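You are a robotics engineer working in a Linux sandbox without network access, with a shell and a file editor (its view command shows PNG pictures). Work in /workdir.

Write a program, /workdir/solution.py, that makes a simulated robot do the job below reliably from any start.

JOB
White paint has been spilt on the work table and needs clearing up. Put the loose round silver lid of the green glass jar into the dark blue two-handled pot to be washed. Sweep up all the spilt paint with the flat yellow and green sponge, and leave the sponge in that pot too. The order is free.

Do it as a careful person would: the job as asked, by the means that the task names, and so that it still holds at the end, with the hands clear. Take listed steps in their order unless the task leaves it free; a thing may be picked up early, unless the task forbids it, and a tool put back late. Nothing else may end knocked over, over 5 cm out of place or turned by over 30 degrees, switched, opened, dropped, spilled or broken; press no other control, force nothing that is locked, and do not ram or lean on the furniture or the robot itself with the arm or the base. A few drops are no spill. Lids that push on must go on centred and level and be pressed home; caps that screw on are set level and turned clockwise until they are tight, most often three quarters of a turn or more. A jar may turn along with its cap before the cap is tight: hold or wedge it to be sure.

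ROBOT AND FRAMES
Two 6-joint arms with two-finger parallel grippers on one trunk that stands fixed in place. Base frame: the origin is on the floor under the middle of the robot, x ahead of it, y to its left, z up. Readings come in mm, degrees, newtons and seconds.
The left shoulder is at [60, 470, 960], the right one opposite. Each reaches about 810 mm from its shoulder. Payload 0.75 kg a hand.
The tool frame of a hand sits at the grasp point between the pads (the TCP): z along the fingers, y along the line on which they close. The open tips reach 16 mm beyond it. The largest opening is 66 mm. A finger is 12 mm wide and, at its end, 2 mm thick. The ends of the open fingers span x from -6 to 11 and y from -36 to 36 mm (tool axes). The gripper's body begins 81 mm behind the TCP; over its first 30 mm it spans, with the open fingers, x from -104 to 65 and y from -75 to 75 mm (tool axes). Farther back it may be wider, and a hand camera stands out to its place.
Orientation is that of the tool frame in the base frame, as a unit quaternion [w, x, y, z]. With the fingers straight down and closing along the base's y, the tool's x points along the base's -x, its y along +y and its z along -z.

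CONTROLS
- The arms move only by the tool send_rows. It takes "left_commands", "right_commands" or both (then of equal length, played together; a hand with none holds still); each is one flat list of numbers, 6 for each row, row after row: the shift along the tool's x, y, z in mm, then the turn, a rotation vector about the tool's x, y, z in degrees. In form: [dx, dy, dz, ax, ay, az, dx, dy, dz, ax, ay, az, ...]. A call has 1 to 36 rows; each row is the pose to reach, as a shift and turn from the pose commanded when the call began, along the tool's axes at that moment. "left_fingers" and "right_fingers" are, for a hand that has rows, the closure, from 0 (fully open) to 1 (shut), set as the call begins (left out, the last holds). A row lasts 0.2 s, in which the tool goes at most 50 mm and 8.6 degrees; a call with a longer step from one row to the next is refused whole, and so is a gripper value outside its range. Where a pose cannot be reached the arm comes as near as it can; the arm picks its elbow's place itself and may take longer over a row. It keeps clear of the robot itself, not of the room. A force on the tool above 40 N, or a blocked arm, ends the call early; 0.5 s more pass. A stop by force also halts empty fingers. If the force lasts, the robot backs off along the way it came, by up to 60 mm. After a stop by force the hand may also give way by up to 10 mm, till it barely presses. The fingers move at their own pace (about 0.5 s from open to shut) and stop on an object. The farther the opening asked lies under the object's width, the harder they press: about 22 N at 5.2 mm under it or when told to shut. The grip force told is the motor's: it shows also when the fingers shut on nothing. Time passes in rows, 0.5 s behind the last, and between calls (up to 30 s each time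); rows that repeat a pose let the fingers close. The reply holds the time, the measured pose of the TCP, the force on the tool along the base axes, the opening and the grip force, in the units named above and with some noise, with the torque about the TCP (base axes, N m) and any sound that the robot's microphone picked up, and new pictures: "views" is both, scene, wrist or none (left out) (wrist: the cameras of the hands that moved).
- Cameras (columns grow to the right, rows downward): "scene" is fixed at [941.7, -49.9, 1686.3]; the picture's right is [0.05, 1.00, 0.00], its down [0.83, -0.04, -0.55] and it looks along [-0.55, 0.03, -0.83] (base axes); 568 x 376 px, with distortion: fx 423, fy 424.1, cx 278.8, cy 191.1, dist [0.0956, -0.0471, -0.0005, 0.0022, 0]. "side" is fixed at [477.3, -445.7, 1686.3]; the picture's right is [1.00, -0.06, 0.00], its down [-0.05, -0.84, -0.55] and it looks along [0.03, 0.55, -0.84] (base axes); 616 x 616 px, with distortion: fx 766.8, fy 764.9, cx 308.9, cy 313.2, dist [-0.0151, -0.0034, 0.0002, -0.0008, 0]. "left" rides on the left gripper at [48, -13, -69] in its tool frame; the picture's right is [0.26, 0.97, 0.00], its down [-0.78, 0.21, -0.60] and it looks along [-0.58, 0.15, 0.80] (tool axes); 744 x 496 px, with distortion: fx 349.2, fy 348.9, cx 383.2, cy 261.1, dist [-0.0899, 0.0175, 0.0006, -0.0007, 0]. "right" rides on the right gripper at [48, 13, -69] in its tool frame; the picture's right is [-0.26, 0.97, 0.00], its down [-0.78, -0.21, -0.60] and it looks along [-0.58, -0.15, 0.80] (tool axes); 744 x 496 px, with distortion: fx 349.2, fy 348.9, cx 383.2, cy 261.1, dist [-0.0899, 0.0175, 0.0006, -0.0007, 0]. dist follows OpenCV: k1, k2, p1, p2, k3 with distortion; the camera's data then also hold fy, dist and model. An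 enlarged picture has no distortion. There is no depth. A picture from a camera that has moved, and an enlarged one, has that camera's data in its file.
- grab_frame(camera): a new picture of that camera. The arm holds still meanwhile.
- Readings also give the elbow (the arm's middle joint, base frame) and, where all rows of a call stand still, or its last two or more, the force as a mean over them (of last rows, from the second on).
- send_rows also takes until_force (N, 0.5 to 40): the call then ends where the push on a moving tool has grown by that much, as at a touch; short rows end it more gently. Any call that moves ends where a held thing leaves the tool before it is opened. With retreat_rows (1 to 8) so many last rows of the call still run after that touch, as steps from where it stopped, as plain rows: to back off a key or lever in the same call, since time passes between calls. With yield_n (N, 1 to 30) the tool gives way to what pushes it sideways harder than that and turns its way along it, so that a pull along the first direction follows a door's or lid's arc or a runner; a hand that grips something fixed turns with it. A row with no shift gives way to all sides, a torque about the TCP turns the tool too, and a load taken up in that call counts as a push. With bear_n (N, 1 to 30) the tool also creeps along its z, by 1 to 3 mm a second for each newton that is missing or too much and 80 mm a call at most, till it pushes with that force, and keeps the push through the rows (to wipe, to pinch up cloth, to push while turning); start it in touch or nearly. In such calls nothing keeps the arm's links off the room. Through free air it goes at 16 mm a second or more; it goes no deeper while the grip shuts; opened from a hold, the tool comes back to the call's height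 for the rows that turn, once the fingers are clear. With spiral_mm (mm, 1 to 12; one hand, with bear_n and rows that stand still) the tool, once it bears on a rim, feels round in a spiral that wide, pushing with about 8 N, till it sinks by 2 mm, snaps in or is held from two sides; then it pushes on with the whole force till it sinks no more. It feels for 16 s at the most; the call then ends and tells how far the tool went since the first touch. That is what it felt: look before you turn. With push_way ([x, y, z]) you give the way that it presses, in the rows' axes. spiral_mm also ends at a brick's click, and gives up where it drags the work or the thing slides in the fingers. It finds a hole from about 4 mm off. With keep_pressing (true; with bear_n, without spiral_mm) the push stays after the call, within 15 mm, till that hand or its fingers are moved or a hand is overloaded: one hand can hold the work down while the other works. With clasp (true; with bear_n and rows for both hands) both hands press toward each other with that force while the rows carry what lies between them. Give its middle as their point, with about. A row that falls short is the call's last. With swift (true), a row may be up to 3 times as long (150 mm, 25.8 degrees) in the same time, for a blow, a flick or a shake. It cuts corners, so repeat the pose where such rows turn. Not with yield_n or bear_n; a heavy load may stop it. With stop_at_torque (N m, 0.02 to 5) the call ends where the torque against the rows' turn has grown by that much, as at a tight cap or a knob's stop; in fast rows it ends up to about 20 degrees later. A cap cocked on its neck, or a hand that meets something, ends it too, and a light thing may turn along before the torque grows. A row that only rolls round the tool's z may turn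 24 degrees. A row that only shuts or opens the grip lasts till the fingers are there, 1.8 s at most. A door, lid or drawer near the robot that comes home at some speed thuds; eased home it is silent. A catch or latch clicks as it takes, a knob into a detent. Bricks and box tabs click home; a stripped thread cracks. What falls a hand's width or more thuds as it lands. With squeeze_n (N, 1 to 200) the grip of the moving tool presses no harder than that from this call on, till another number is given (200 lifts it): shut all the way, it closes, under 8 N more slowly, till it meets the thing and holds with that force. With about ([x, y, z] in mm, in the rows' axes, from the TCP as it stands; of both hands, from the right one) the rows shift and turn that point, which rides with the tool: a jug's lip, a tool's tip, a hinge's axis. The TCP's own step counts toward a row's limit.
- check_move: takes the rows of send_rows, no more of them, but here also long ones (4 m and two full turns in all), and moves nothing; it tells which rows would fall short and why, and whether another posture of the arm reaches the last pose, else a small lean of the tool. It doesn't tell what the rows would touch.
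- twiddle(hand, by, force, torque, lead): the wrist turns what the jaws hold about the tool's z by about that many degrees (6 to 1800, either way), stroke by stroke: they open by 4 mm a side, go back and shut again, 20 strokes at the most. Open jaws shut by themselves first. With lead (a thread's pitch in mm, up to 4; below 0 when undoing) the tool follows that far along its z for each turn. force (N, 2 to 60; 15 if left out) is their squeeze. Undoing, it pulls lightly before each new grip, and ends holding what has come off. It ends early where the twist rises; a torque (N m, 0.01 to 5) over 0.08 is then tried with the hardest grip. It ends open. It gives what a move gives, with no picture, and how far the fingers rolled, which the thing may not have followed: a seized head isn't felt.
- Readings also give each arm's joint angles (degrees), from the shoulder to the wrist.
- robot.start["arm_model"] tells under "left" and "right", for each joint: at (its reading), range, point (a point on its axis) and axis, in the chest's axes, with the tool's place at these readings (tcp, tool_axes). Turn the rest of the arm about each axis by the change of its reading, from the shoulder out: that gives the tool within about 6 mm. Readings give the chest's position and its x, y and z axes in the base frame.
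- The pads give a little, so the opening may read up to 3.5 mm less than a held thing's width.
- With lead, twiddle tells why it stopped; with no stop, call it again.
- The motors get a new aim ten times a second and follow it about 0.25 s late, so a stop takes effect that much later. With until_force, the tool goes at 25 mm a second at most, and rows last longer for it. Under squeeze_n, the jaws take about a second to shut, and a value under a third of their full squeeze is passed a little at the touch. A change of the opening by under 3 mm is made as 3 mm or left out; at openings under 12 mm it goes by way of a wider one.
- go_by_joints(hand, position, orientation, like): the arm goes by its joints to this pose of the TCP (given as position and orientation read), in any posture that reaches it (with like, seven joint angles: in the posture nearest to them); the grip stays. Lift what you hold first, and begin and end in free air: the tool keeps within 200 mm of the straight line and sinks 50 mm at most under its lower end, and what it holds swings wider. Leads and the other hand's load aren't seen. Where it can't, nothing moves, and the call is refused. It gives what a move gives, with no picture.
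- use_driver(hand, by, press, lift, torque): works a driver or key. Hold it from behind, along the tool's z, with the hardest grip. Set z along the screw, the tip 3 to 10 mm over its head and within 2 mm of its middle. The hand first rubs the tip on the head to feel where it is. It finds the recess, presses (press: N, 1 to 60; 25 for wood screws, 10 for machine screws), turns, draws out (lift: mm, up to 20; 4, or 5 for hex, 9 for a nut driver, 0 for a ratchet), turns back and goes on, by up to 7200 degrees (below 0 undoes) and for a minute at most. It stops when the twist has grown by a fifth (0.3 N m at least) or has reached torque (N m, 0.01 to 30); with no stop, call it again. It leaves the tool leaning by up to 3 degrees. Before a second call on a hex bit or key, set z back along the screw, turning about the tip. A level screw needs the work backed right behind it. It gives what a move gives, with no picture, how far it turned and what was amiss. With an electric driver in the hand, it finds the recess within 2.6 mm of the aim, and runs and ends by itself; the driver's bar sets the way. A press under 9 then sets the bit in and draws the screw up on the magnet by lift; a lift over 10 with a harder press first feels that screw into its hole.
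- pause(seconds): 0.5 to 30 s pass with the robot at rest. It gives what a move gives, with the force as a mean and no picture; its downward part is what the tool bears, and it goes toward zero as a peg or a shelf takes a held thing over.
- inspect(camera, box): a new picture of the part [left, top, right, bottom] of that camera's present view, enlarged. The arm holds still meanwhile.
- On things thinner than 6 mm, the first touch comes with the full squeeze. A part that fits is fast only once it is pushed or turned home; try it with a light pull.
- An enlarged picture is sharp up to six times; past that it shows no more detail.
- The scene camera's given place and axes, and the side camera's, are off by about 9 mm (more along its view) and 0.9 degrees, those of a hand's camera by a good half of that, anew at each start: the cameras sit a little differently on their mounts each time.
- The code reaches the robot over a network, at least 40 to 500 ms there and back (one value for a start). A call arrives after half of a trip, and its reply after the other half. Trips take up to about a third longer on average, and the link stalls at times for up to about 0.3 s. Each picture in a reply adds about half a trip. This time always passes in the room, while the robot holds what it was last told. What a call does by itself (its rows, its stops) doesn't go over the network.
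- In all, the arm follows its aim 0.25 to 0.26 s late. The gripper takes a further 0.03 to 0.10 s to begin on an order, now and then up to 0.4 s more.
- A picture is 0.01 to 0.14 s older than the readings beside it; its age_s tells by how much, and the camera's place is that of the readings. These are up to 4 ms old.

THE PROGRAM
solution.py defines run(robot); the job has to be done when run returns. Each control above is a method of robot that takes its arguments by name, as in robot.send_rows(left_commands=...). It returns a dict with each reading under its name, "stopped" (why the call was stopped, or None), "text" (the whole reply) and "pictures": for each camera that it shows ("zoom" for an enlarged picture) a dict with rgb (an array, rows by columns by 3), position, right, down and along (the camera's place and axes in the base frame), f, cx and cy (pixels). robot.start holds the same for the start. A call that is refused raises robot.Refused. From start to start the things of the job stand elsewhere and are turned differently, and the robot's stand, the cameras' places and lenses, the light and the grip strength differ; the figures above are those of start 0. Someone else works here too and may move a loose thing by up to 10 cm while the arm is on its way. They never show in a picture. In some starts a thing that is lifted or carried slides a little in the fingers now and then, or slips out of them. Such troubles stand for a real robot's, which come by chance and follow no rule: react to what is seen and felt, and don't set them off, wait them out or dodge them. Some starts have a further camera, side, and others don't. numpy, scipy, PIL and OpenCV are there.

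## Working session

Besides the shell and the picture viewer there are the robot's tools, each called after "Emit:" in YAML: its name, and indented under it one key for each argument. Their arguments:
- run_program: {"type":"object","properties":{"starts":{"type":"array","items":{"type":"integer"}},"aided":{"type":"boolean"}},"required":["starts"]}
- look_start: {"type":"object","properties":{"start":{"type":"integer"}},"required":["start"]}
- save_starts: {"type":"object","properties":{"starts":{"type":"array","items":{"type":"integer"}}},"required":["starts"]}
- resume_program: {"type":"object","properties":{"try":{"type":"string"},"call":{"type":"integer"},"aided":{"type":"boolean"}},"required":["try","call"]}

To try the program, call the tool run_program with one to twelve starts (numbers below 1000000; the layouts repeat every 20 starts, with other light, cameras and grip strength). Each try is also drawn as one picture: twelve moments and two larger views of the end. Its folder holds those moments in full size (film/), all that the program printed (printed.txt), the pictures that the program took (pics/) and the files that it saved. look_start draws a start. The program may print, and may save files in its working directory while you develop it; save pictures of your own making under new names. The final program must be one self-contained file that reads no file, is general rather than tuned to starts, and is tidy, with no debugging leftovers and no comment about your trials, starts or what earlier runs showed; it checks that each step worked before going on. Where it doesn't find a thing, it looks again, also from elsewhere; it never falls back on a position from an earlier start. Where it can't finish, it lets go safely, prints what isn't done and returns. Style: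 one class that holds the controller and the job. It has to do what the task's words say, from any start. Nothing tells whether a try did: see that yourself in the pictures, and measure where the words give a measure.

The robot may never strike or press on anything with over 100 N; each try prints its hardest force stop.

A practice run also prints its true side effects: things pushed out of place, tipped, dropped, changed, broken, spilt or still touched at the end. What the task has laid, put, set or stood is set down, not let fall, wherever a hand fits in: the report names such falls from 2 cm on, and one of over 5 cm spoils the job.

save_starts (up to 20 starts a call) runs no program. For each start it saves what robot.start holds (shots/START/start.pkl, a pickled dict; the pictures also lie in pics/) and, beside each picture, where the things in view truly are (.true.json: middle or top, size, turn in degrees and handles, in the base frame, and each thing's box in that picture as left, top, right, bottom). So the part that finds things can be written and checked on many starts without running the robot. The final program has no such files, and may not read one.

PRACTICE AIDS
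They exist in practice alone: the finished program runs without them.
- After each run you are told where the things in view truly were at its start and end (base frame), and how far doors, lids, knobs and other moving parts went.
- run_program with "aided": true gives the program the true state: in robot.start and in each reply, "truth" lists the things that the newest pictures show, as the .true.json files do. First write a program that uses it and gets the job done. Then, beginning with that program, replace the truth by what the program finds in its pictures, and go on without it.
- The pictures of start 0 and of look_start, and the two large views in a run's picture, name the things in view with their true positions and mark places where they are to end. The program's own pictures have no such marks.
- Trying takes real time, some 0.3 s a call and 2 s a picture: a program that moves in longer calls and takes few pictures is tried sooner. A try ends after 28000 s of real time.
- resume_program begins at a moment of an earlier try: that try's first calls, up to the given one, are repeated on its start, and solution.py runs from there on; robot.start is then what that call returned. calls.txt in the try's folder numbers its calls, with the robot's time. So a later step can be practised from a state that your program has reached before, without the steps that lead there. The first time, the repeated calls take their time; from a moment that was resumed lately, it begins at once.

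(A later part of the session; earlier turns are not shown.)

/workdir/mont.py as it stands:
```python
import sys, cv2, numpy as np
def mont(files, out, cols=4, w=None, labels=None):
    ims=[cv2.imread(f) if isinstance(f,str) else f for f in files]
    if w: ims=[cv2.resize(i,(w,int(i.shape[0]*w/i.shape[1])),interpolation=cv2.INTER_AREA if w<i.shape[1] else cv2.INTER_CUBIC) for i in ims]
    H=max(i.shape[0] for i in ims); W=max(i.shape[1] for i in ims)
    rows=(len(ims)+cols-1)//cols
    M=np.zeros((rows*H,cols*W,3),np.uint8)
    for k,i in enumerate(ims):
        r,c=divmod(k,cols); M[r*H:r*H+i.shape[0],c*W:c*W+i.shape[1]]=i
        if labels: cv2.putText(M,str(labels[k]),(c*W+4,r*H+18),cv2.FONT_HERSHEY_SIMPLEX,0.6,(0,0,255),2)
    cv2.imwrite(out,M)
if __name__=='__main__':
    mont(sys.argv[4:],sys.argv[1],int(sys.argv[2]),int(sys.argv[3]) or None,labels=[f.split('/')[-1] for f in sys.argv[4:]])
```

View /workdir/view/a.png

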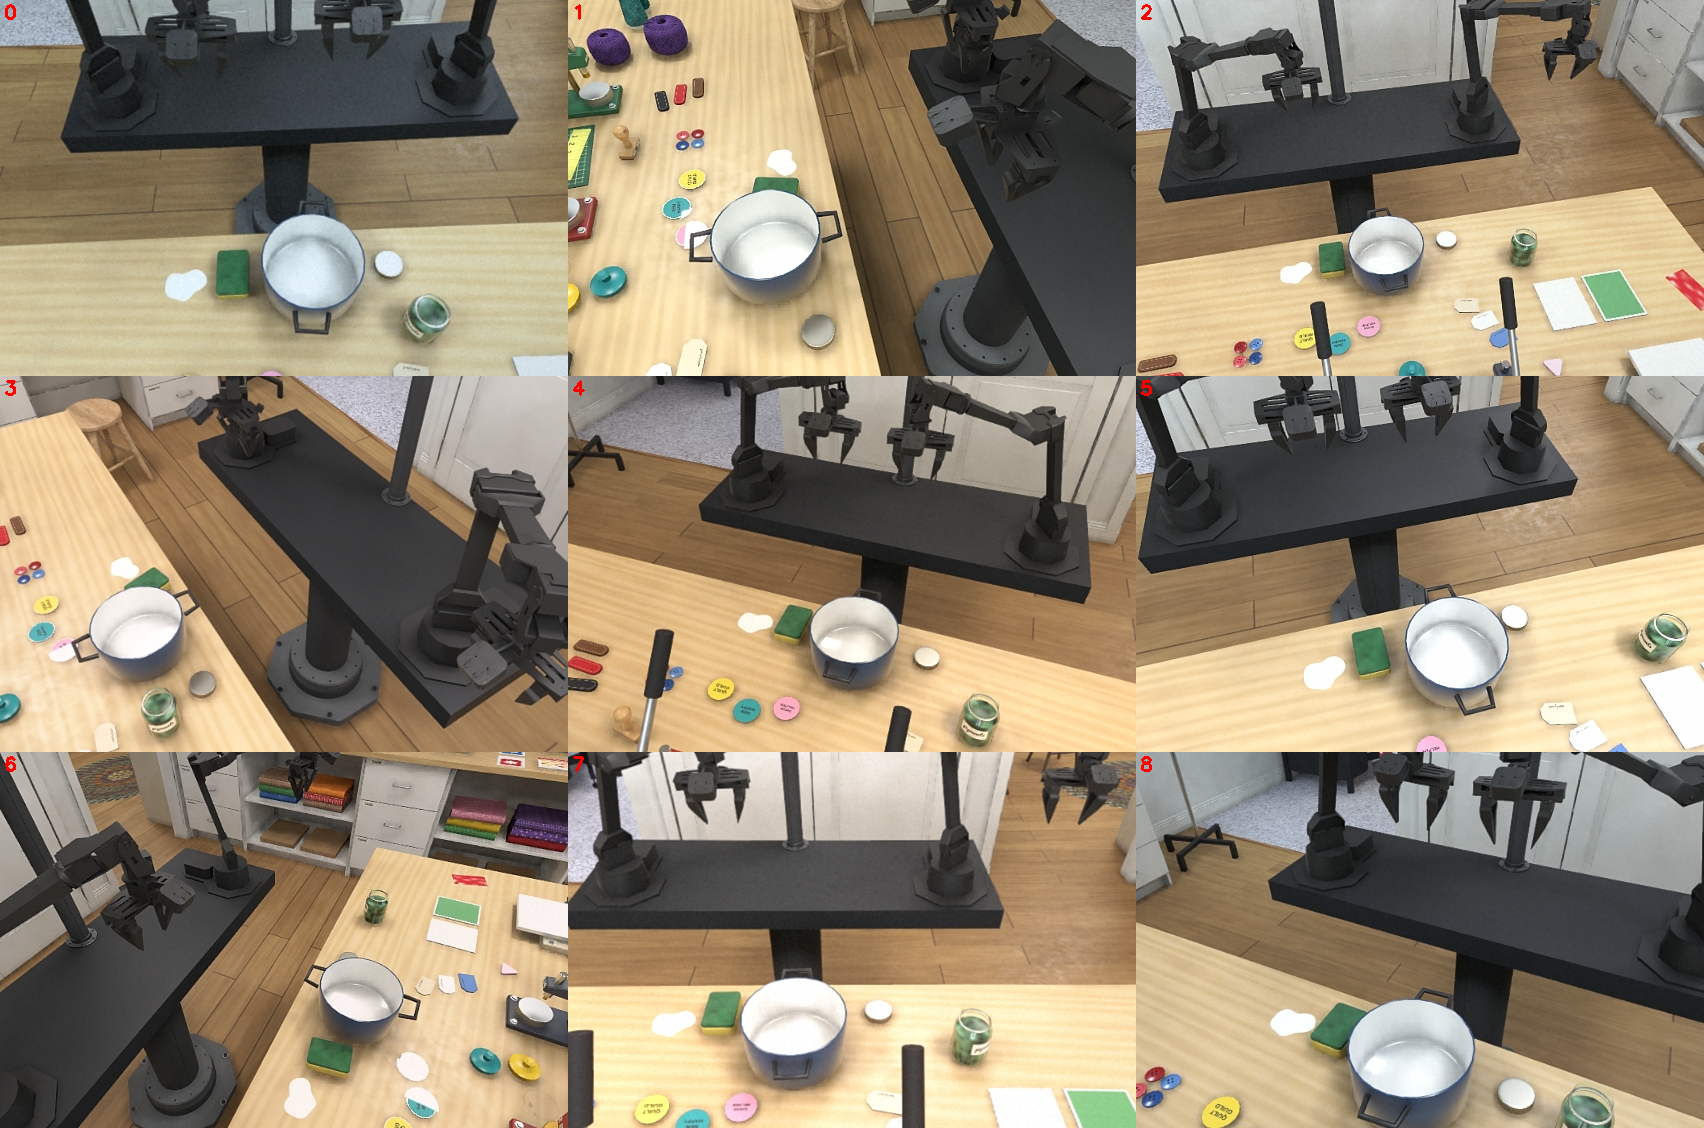

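View /workdir/view/b.png

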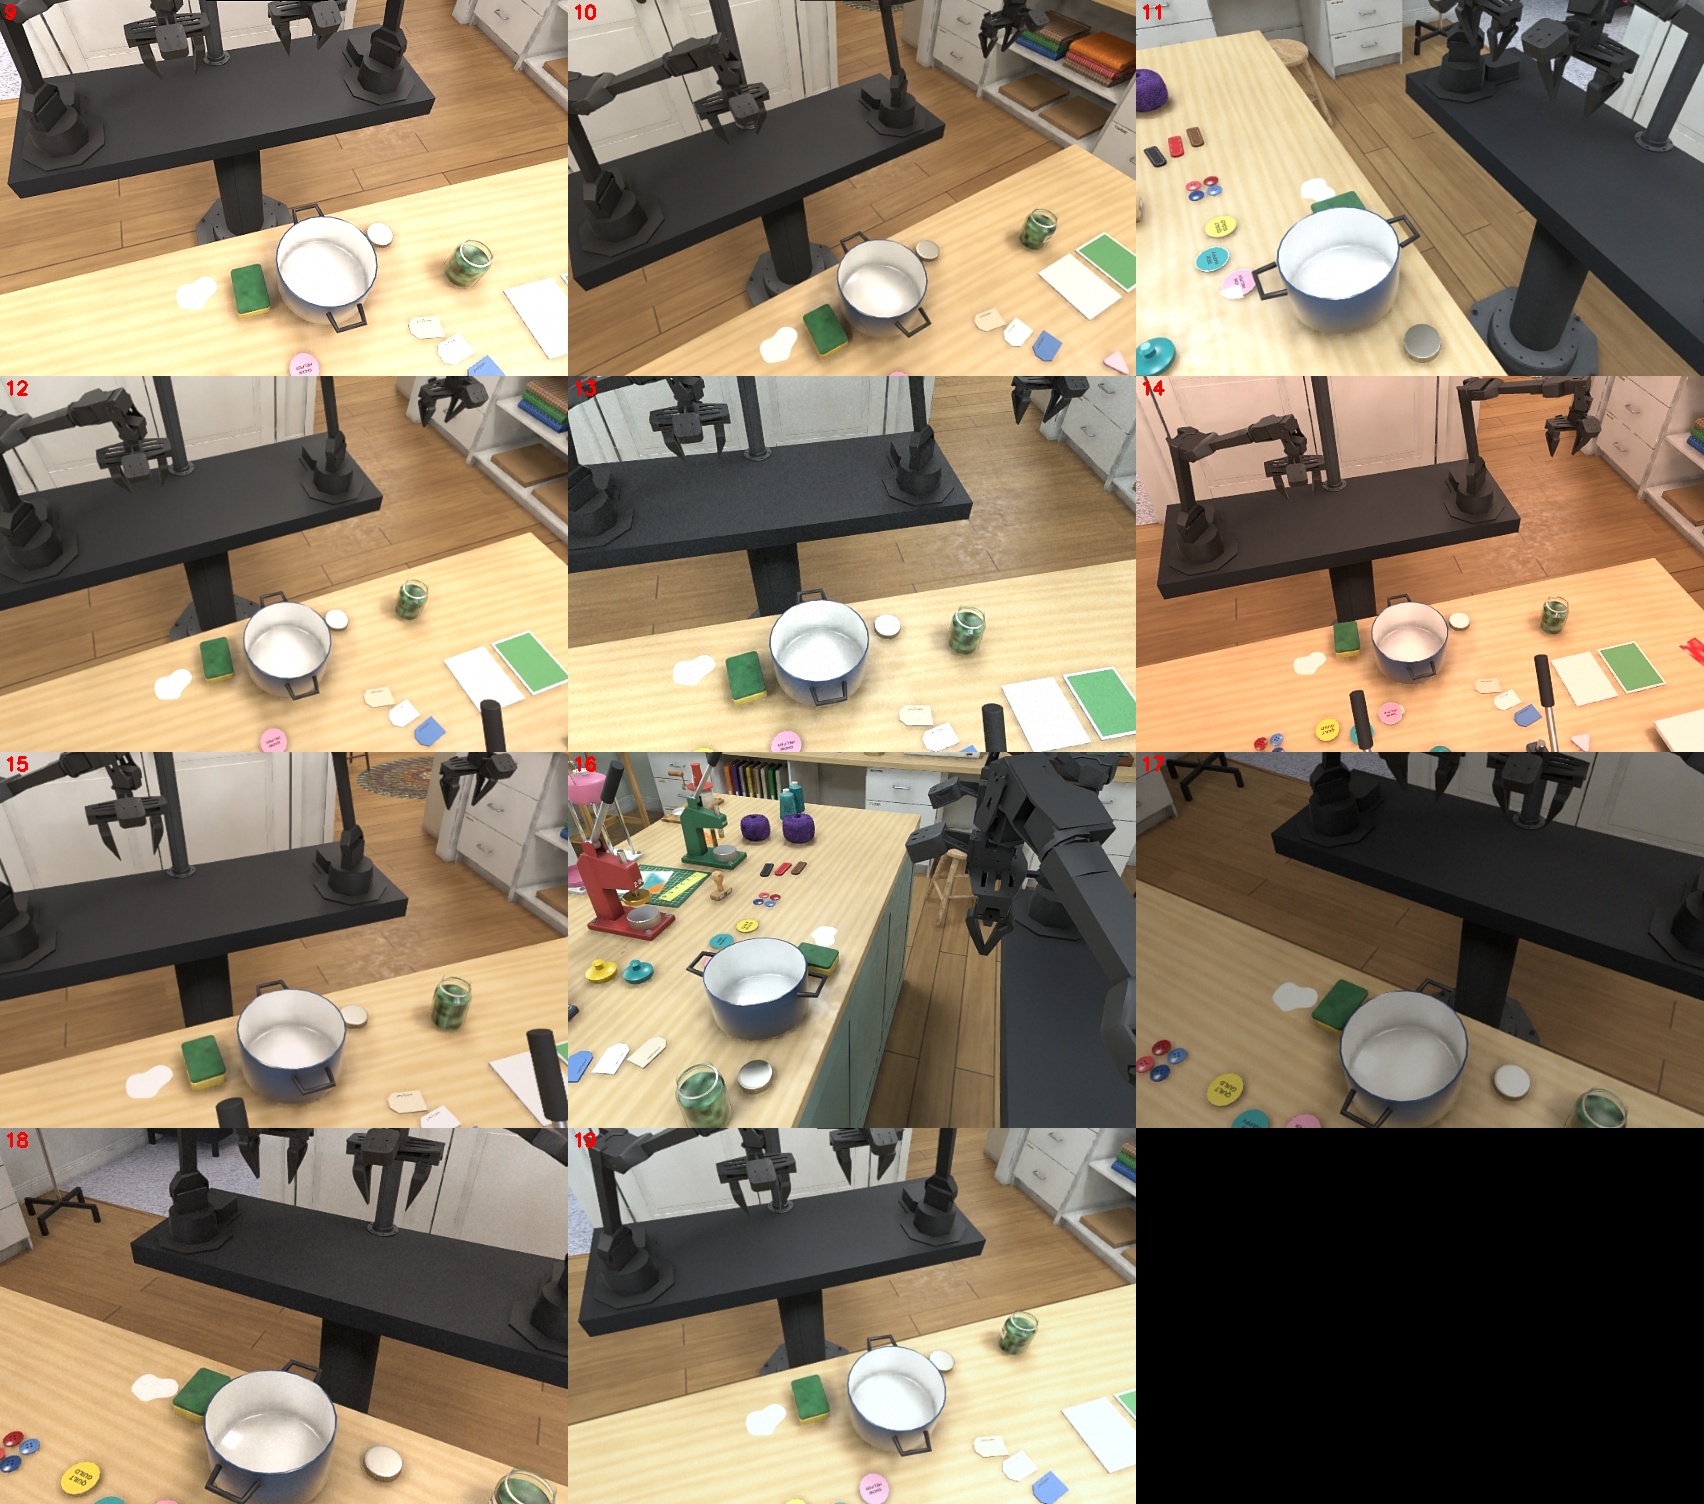

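```bash
cd /workdir; python3 -c "
from mont import mont
mont([f'shots/{i}/pics/000_side.png' for i in range(0,20)],'view/a.png',5,w=380,labels=range(0,20))
mont([f'shots/{i}/pics/000_right.png' for i in range(0,20)],'view/b.png',4,w=480,labels=range(0,20))
"
```

```text
(no output)
```

View /workdir/view/a.png

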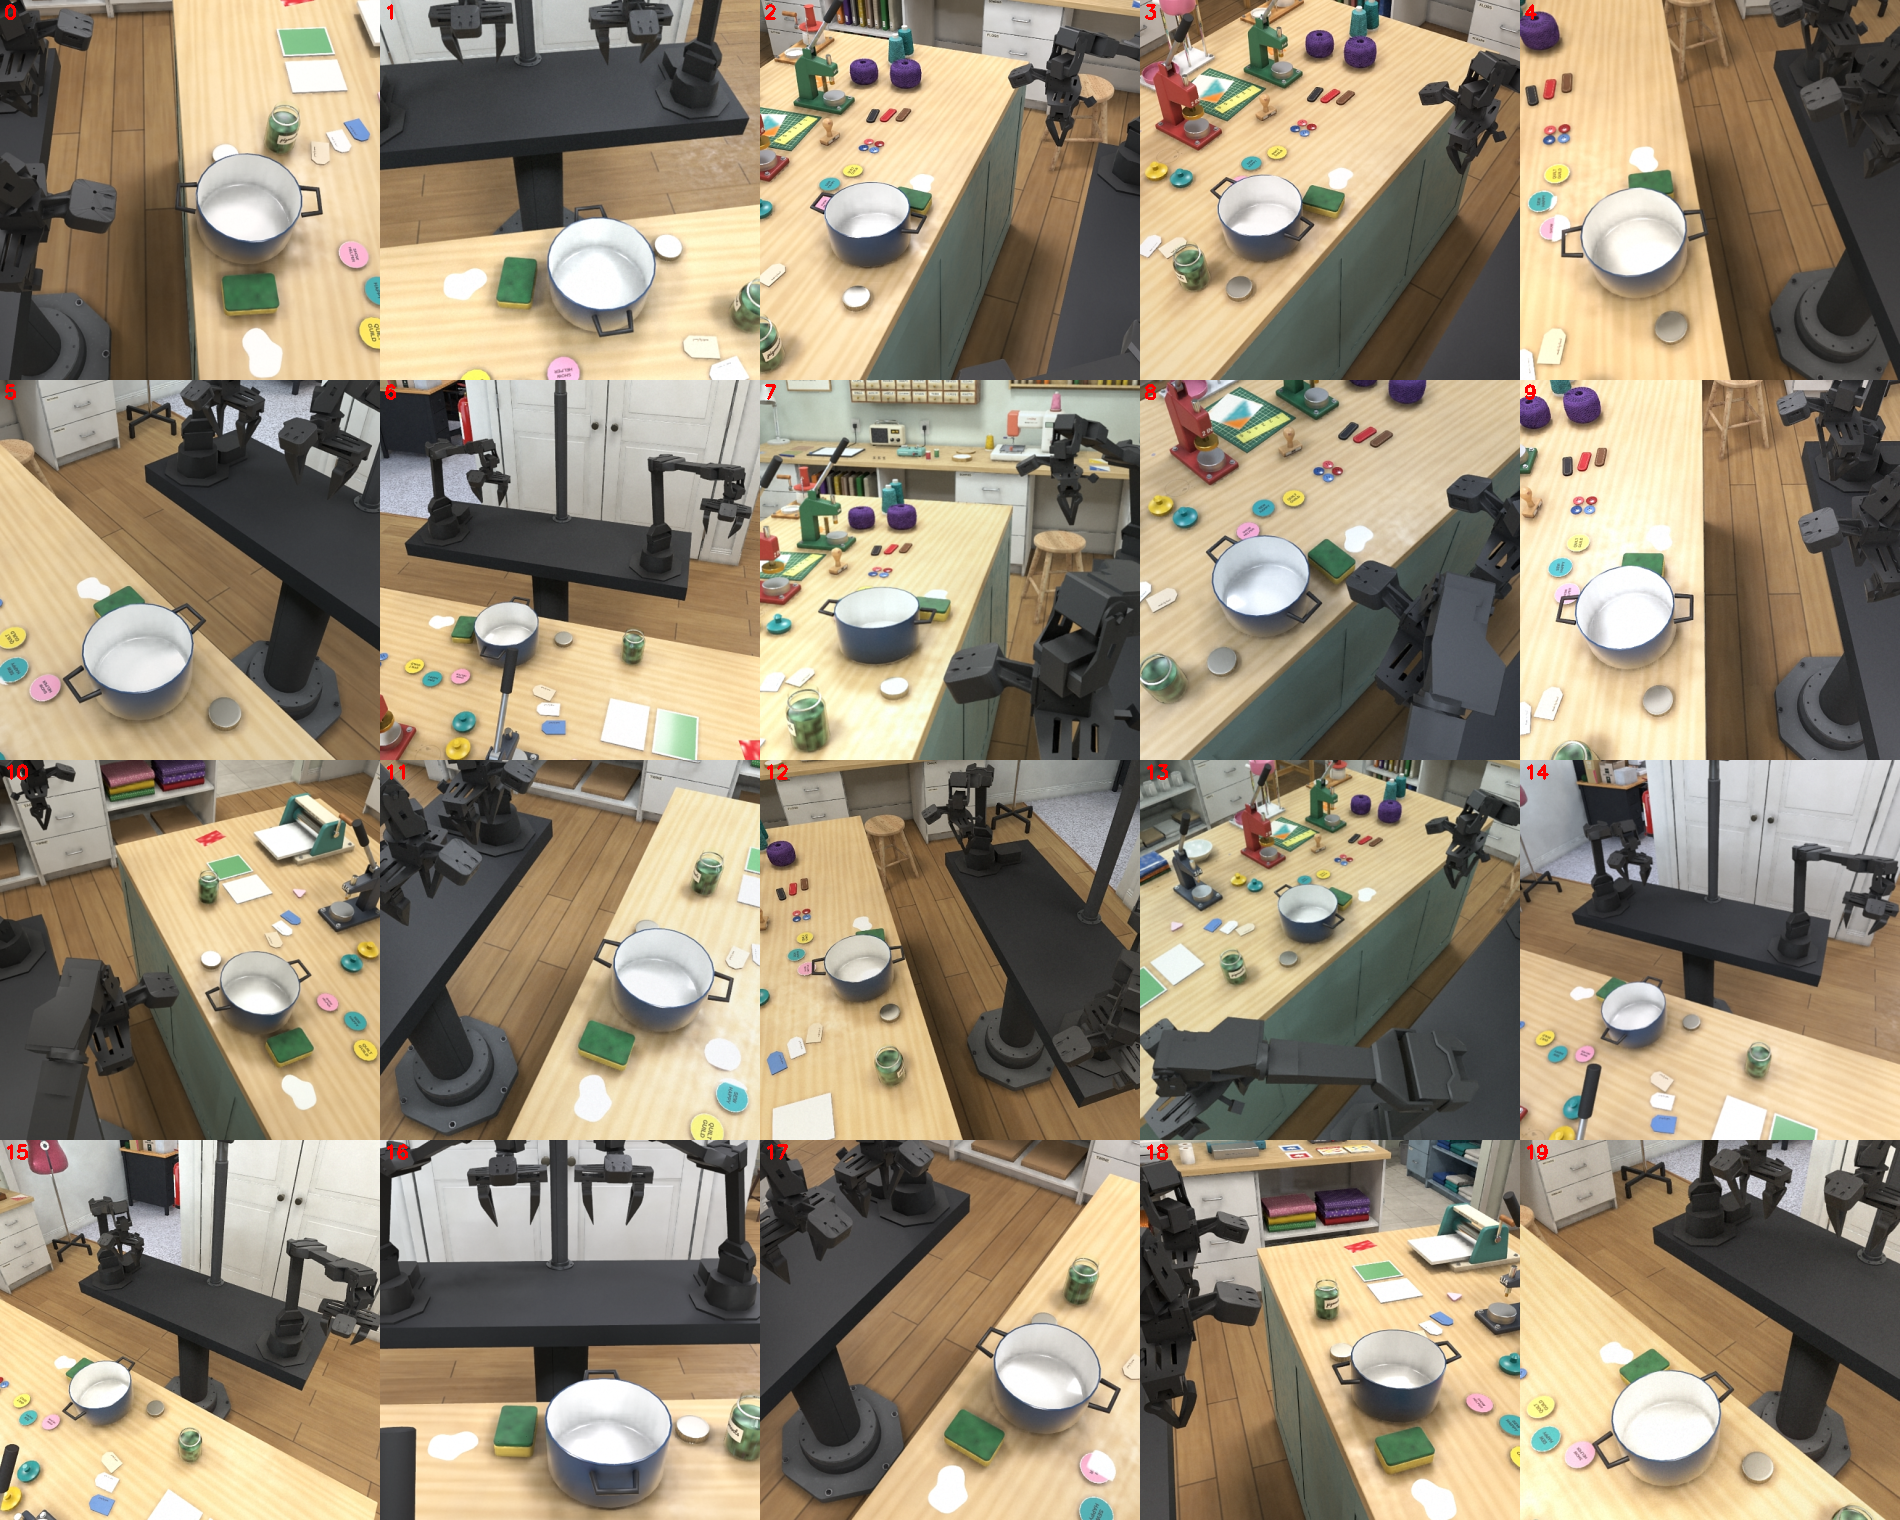

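View /workdir/view/b.png

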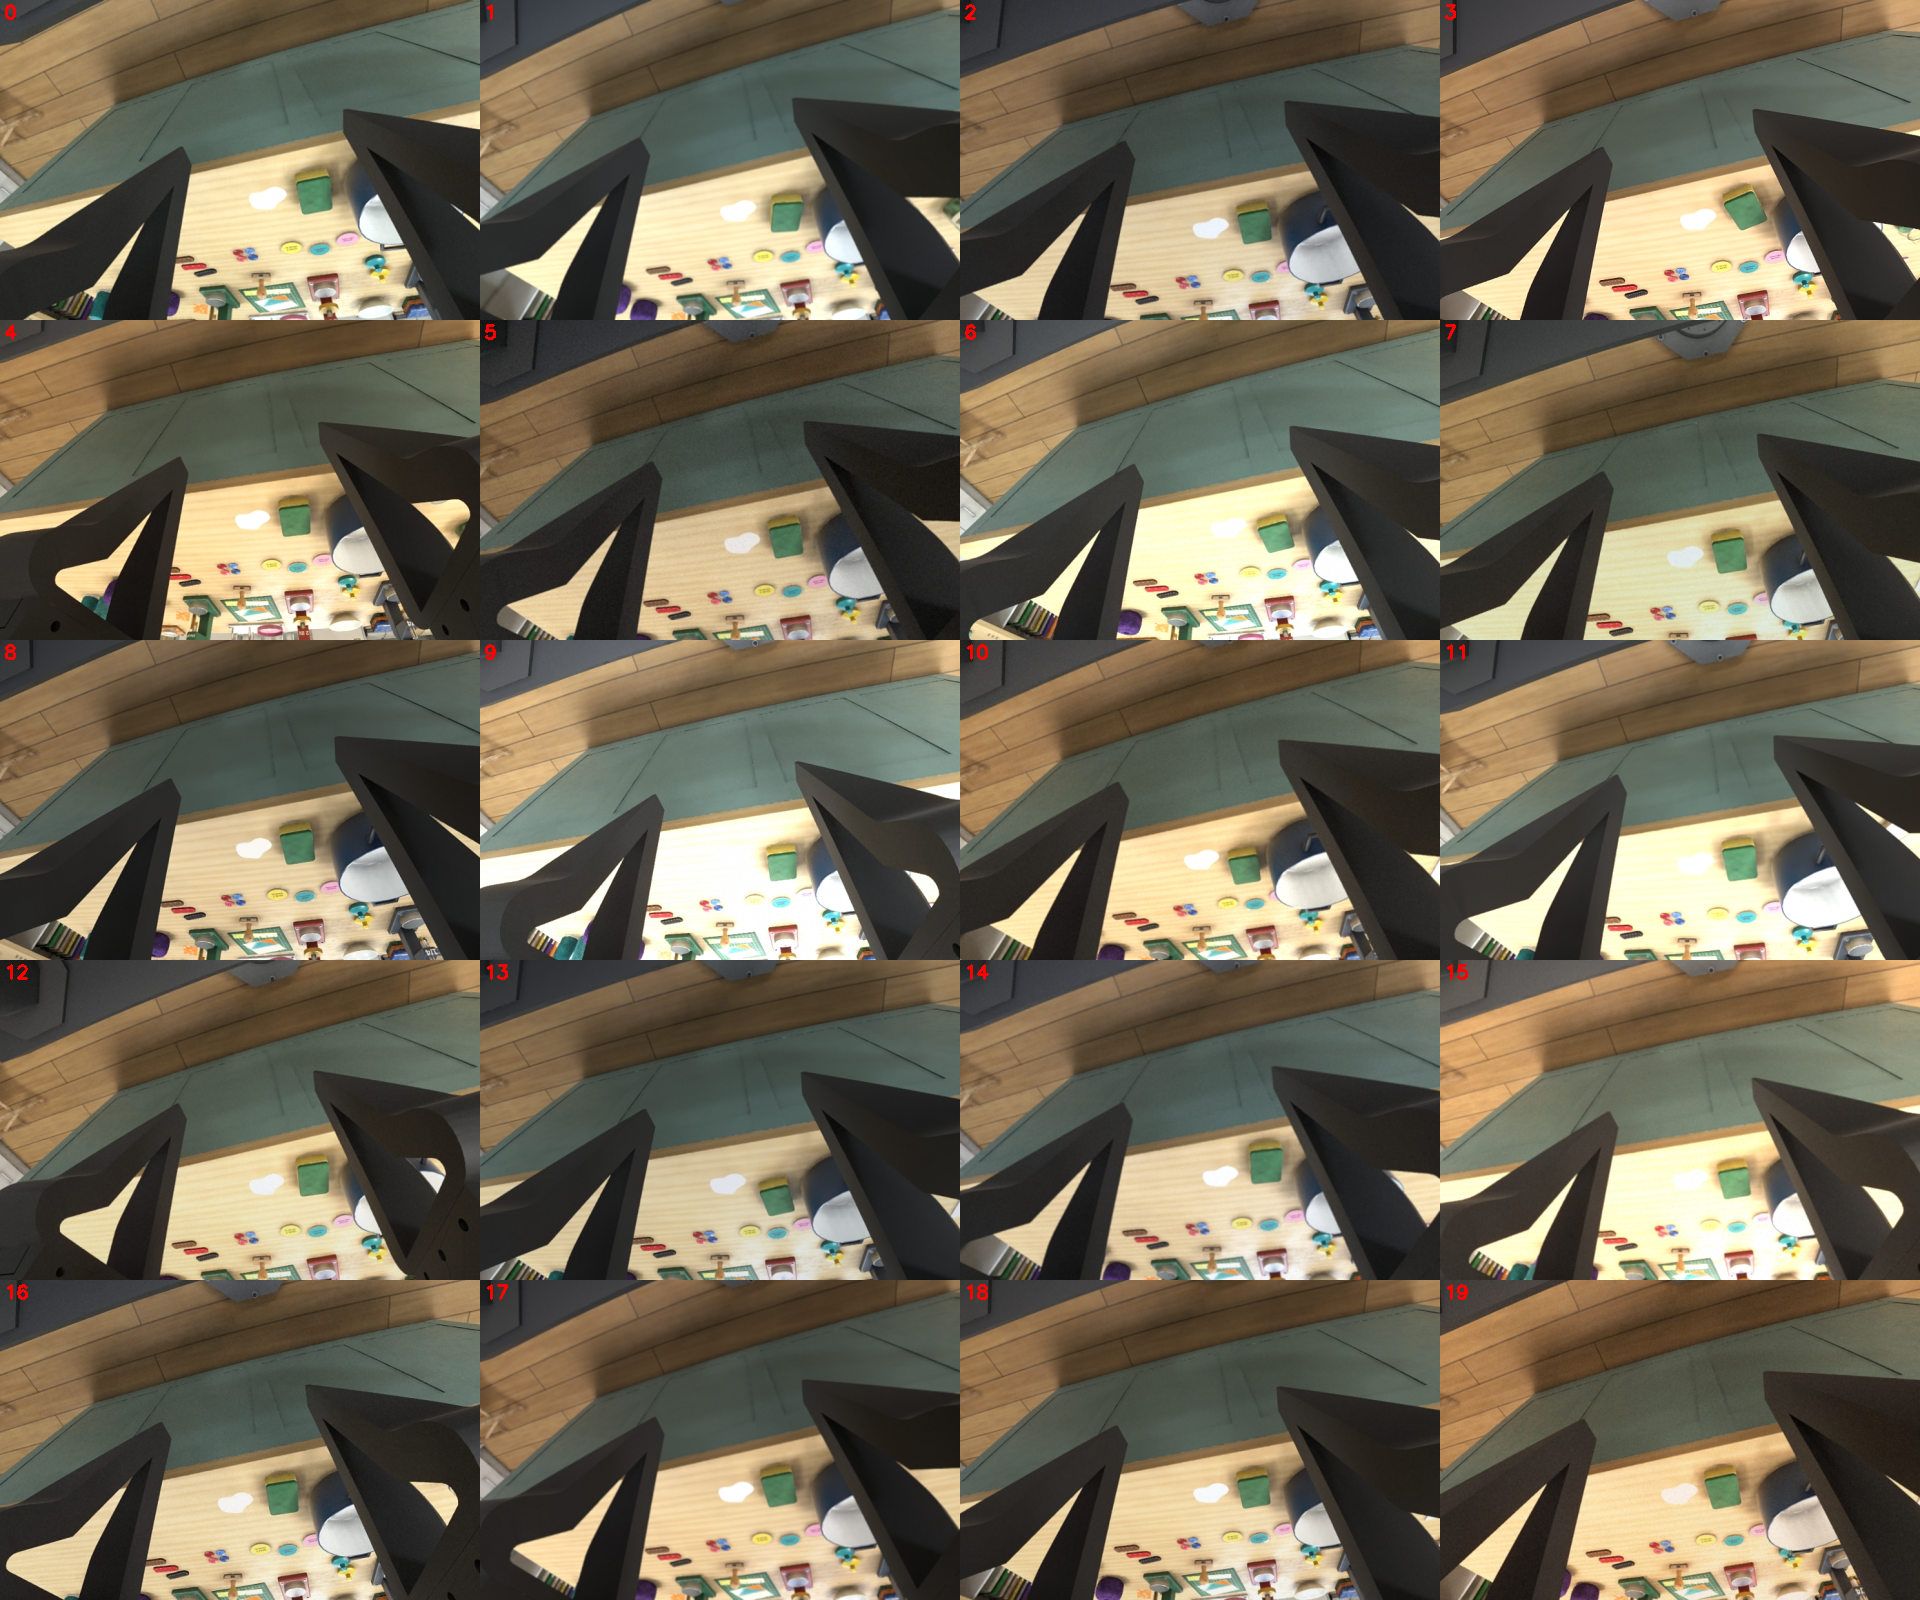

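```bash
cd /workdir; python3 -c "
import pickle,json,numpy as np
np.set_printoptions(suppress=True,precision=2,linewidth=200)
from scipy.spatial.transform import Rotation as R
for i in range(20):
    s=pickle.load(open(f'shots/{i}/start.pkl','rb'))
    t={x['name']:x for x in json.load(open(f'shots/{i}/pics/000_scene.true.json'))['things']}
    d=lambda n,y:np.hypot(t[n]['centre'][0]-60,t[n]['centre'][1]-y)
    out=[]
    for h in ('left','right'):
        q=s[h+'_orientation']; Rm=R.from_quat(q,scalar_first=True).as_matrix(); p=s['pictures'][h]
        out+= [Rm.T@(p['position']-s[h+'_position']), Rm.T@p['along'], p['f']]
    print(i,'potL %.0f potR %.0f lidL %.0f spR %.0f'%(d('enamel dye pot',470),d('enamel dye pot',-470),d('jar lid',470),d('sponge',-470)),*out)
m=s['arm_model']['right']; P=np.array(m['point']); print(np.linalg.norm(np.diff(P,axis=0),axis=1), np.linalg.norm(P[5]-P[3]), np.linalg.norm(P[5]-m['tcp']))
"
python3 -c "
import cv2
from mont import mont
a=cv2.imread('shots/7/pics/000_side.png')[40:260,400:616]
b=cv2.imread('shots/16/pics/000_side.png')[0:180,100:500]
c=cv2.imread('shots/2/pics/000_side.png')[30:250,380:600]
d=cv2.imread('shots/3/pics/000_side.png')[70:290,396:616]
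import numpy as np
g=lambda i:(255*(i/255.)**0.6).astype('uint8')
mont([g(x) for x in (a,b,c,d)],'view/a.png',2,w=800)
"
```

```text
0 potL 713 potR 735 lidL 604 spR 633 [ 46.79 -12.9  -69.55] [-0.58  0.15  0.8 ] 349.2 [ 47.83  12.84 -69.32] [-0.58 -0.15  0.8 ] 349.2
1 potL 717 potR 804 lidL 582 spR 689 [ 46.92 -13.35 -69.13] [-0.58  0.15  0.8 ] 349.2 [ 47.42  12.94 -69.32] [-0.58 -0.15  0.8 ] 349.2
2 potL 716 potR 784 lidL 582 spR 660 [ 46.4  -12.2  -69.26] [-0.58  0.15  0.8 ] 349.2 [ 47.89  13.38 -69.2 ] [-0.58 -0.15  0.8 ] 349.2
3 potL 690 potR 838 lidL 563 spR 684 [ 48.96 -12.14 -69.28] [-0.58  0.15  0.8 ] 349.2 [ 48.49  12.   -69.43] [-0.58 -0.15  0.8 ] 349.2
4 potL 701 potR 790 lidL 582 spR 660 [ 47.08 -13.74 -69.42] [-0.58  0.15  0.8 ] 349.2 [ 46.92  12.84 -69.32] [-0.58 -0.15  0.8 ] 349.2
5 potL 717 potR 804 lidL 582 spR 660 [ 47.08 -12.82 -66.95] [-0.58  0.15  0.8 ] 349.2 [ 47.29  12.08 -69.59] [-0.58 -0.16  0.8 ] 349.2
6 potL 717 potR 804 lidL 582 spR 694 [ 47.22 -14.   -69.2 ] [-0.58  0.15  0.8 ] 349.2 [ 47.19  12.74 -69.42] [-0.58 -0.15  0.8 ] 349.2
7 potL 741 potR 822 lidL 582 spR 660 [ 47.57 -13.91 -69.31] [-0.58  0.15  0.8 ] 349.2 [ 47.09  12.8  -69.25] [-0.58 -0.16  0.8 ] 349.2
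8 potL 703 potR 792 lidL 582 spR 660 [ 48.59 -13.9  -69.35] [-0.58  0.15  0.8 ] 349.2 [ 47.09  12.3  -69.44] [-0.58 -0.15  0.8 ] 349.2
9 potL 717 potR 804 lidL 582 spR 699 [ 47.25 -11.74 -68.91] [-0.58  0.15  0.8 ] 349.2 [ 48.12  12.61 -69.24] [-0.58 -0.15  0.8 ] 349.2
10 potL 739 potR 744 lidL 604 spR 666 [ 47.67 -13.73 -69.36] [-0.58  0.15  0.8 ] 349.2 [ 46.99  12.64 -69.72] [-0.58 -0.15  0.8 ] 349.2
11 potL 717 potR 804 lidL 582 spR 660 [ 47.65 -13.7  -69.45] [-0.57  0.15  0.8 ] 349.2 [ 47.18  12.36 -69.67] [-0.57 -0.15  0.8 ] 349.2
12 potL 706 potR 797 lidL 582 spR 661 [ 46.94 -12.8  -69.54] [-0.58  0.15  0.8 ] 349.2 [ 47.14  12.75 -68.51] [-0.58 -0.15  0.8 ] 349.2
13 potL 717 potR 804 lidL 582 spR 715 [ 47.02 -11.61 -69.45] [-0.58  0.15  0.8 ] 349.2 [ 48.25  13.24 -69.52] [-0.58 -0.15  0.8 ] 349.2
14 potL 717 potR 804 lidL 582 spR 642 [ 48.76 -11.96 -69.24] [-0.58  0.15  0.8 ] 349.2 [ 48.01  12.24 -69.4 ] [-0.58 -0.15  0.8 ] 349.2
15 potL 717 potR 804 lidL 582 spR 672 [ 48.4  -11.76 -69.25] [-0.58  0.15  0.8 ] 349.2 [ 48.25  12.64 -69.31] [-0.58 -0.15  0.8 ] 349.2
16 potL 717 potR 804 lidL 582 spR 662 [ 48.81 -12.61 -69.04] [-0.58  0.15  0.8 ] 349.2 [ 47.83  12.24 -69.42] [-0.58 -0.15  0.8 ] 349.2
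17 potL 717 potR 804 lidL 582 spR 660 [ 46.53 -12.64 -69.23] [-0.58  0.15  0.8 ] 349.2 [ 47.59  13.44 -69.32] [-0.58 -0.15  0.8 ] 349.2
18 potL 717 potR 804 lidL 582 spR 660 [ 49.13 -11.97 -69.26] [-0.58  0.15  0.8 ] 349.2 [ 48.29  12.54 -69.41] [-0.58 -0.15  0.8 ] 349.2
19 potL 726 potR 815 lidL 582 spR 660 [ 47.85 -11.64 -69.4 ] [-0.58  0.15  0.8 ] 349.2 [ 48.29  12.3  -69.24] [-0.58 -0.15  0.8 ] 349.2
[ 48.     0.   305.87 200.03  99.99 104.71] 300.02376572531716 199.714646433355
```

View /workdir/view/a.png

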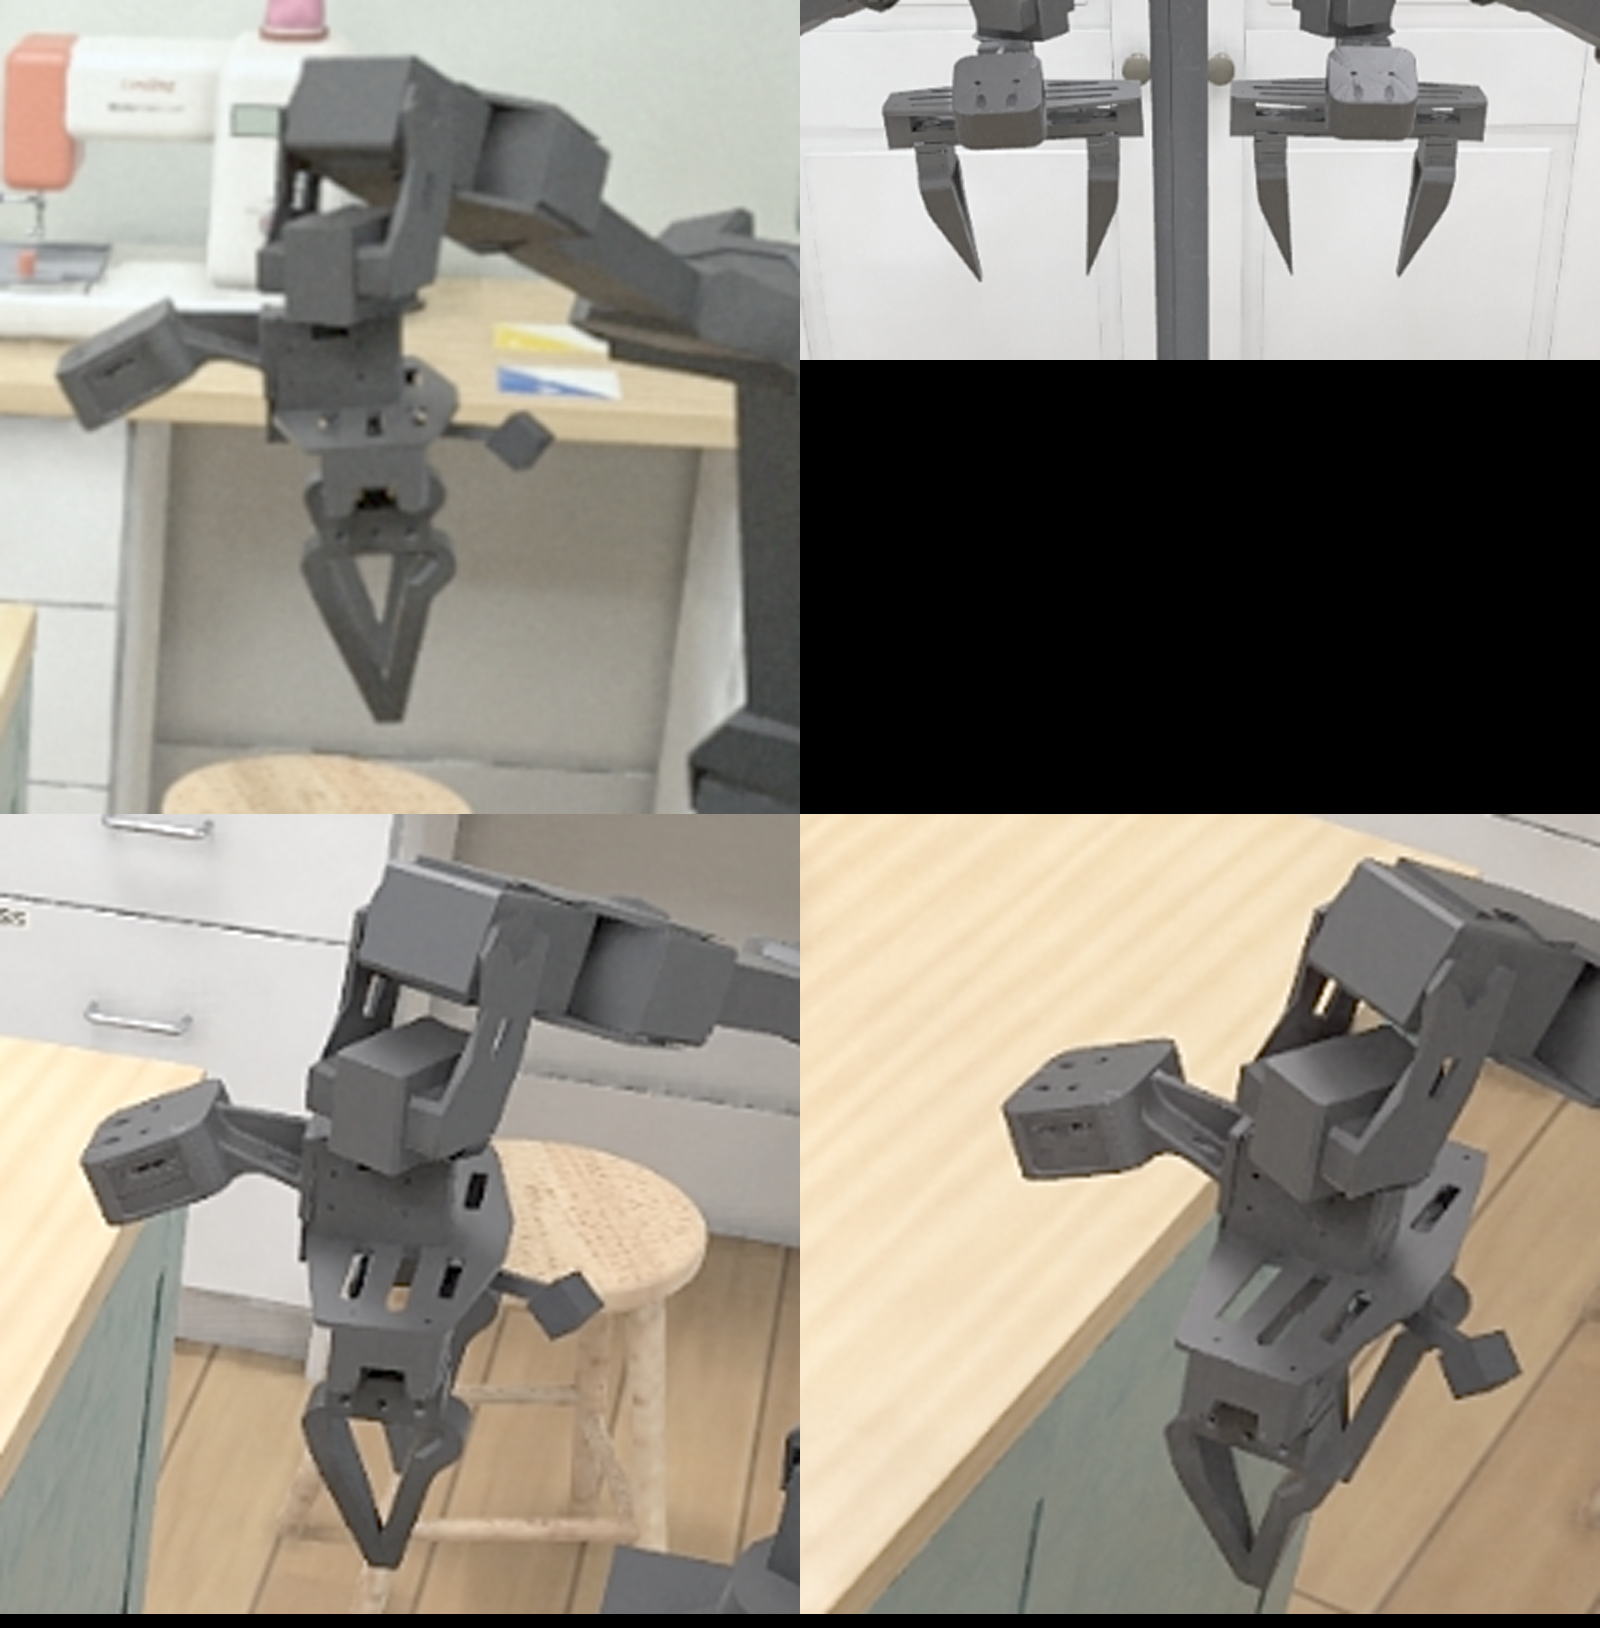

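```bash
cd /workdir; mkdir -p dev; cat > dev/lib0.py <<'E'
import numpy as np, pickle, cv2
from scipy.spatial.transform import Rotation as Rot
np.set_printoptions(suppress=True, precision=1, linewidth=200)
SH={'left':np.array([60.,470,960]),'right':np.array([60.,-470,960])}
def tool(az, tilt, side=0., roll=0.):
    base=np.diag([-1.,1,-1])
    return Rot.from_euler('ZYX',[az,-tilt,side],degrees=True).as_matrix()@base@Rot.from_euler('z',roll,degrees=True).as_matrix()
class C:
    def __init__(s,robot):
        s.r=robot; s.last=robot.start; s.log=[]; s.n=0
        s.keep('start',robot.start)
    def keep(s,tag,rep):
        if 'left_position' in rep: s.last=rep
        s.log.append((tag,rep)); return rep
    def save(s):
        pickle.dump(s.log,open('log.pkl','wb'))
    def pose(s,h):
        return np.array(s.last[h+'_position']), Rot.from_quat(s.last[h+'_orientation'],scalar_first=True).as_matrix()
    def rows(s,h,p,R,step=30.,turn=6.,n=None):
        p0,R0=s.pose(h)
        d=R0.T@(np.array(p)-p0); rv=Rot.from_matrix(R0.T@R).as_rotvec(degrees=True)
        n=n or int(max(1,np.ceil(np.linalg.norm(d)/step),np.ceil(np.linalg.norm(rv)/turn)))
        return [np.r_[d,rv]*(k+1)/n for k in range(n)]
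    def send(s,tag,**kw):
        for h in ('left','right'):
            if h+'_commands' in kw: kw[h+'_commands']=[float(x) for x in np.ravel(kw[h+'_commands'])]
        return s.keep(tag,s.r.send_rows(**kw))
    def go(s,h,p,R,tag='go',it=1,step=30.,**kw):
        for i in range(it):
            rows=s.rows(h,p,R,step)
            rep=s.send(tag,**{h+'_commands':rows+rows[-1:]},**kw)
            p1,R1=s.pose(h)
            print(tag,h,'t',rep['time'],'err',p1-p,Rot.from_matrix(R1@R.T).as_rotvec(degrees=True),'F',rep[h+'_wrist_force'],'q',rep[h+'_joint angles'],'w',rep[h+'_grip_width'],rep['stopped'])
        return rep
    def pic(s,cam,tag):
        return s.keep(tag,s.r.grab_frame(camera=cam))
E
cat > dev/e1.py <<'E'
def run(robot):
    c=C(robot)
    print(robot.start.get('truth'))
    rep=c.go('right',[500,-200,1100],tool(20,0),it=3)
    print(rep['text'])
    rep=c.pic('right','r1'); print(rep['text'], rep.keys())
    c.go('left',[520,250,1100],tool(-20,0),it=3)
    c.pic('left','l1')
    c.go('right',[560,-150,1000],tool(0,20),it=3); c.pic('right','r2')
    c.go('right',[580,-100,930],tool(0,30),it=3); c.pic('right','r3')
    c.go('left',[570,240,980],tool(-24,10),it=3); c.pic('left','l2')
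    c.go('left',[585,232,920],tool(-24,10),it=3); c.pic('left','l3')
    c.go('left',[570,240,1040],tool(-24,10),it=1)
    c.go('left',[610,100,1030],tool(-34,30),it=3); c.pic('left','l4')
    c.pic('scene','s'); c.pic('side','s2')
    for r in (690,695,700,705):
        a=np.radians(-34); p=SH['left']+[r*np.cos(a),r*np.sin(a),-60]
        rep=robot.check_move(left_commands=[float(x) for x in np.ravel(c.rows('left',p,tool(-34,30)))]); print(r,rep)
    rep=c.keep('z',robot.inspect(camera='scene',box=[200,150,420,350])); print(rep['text'], {k:v for k,v in rep['pictures']['zoom'].items() if k!='rgb'}, rep['pictures']['zoom']['rgb'].shape)
    c.save()
E
cat dev/lib0.py dev/e1.py > solution.py
```

```text
(no output)
```

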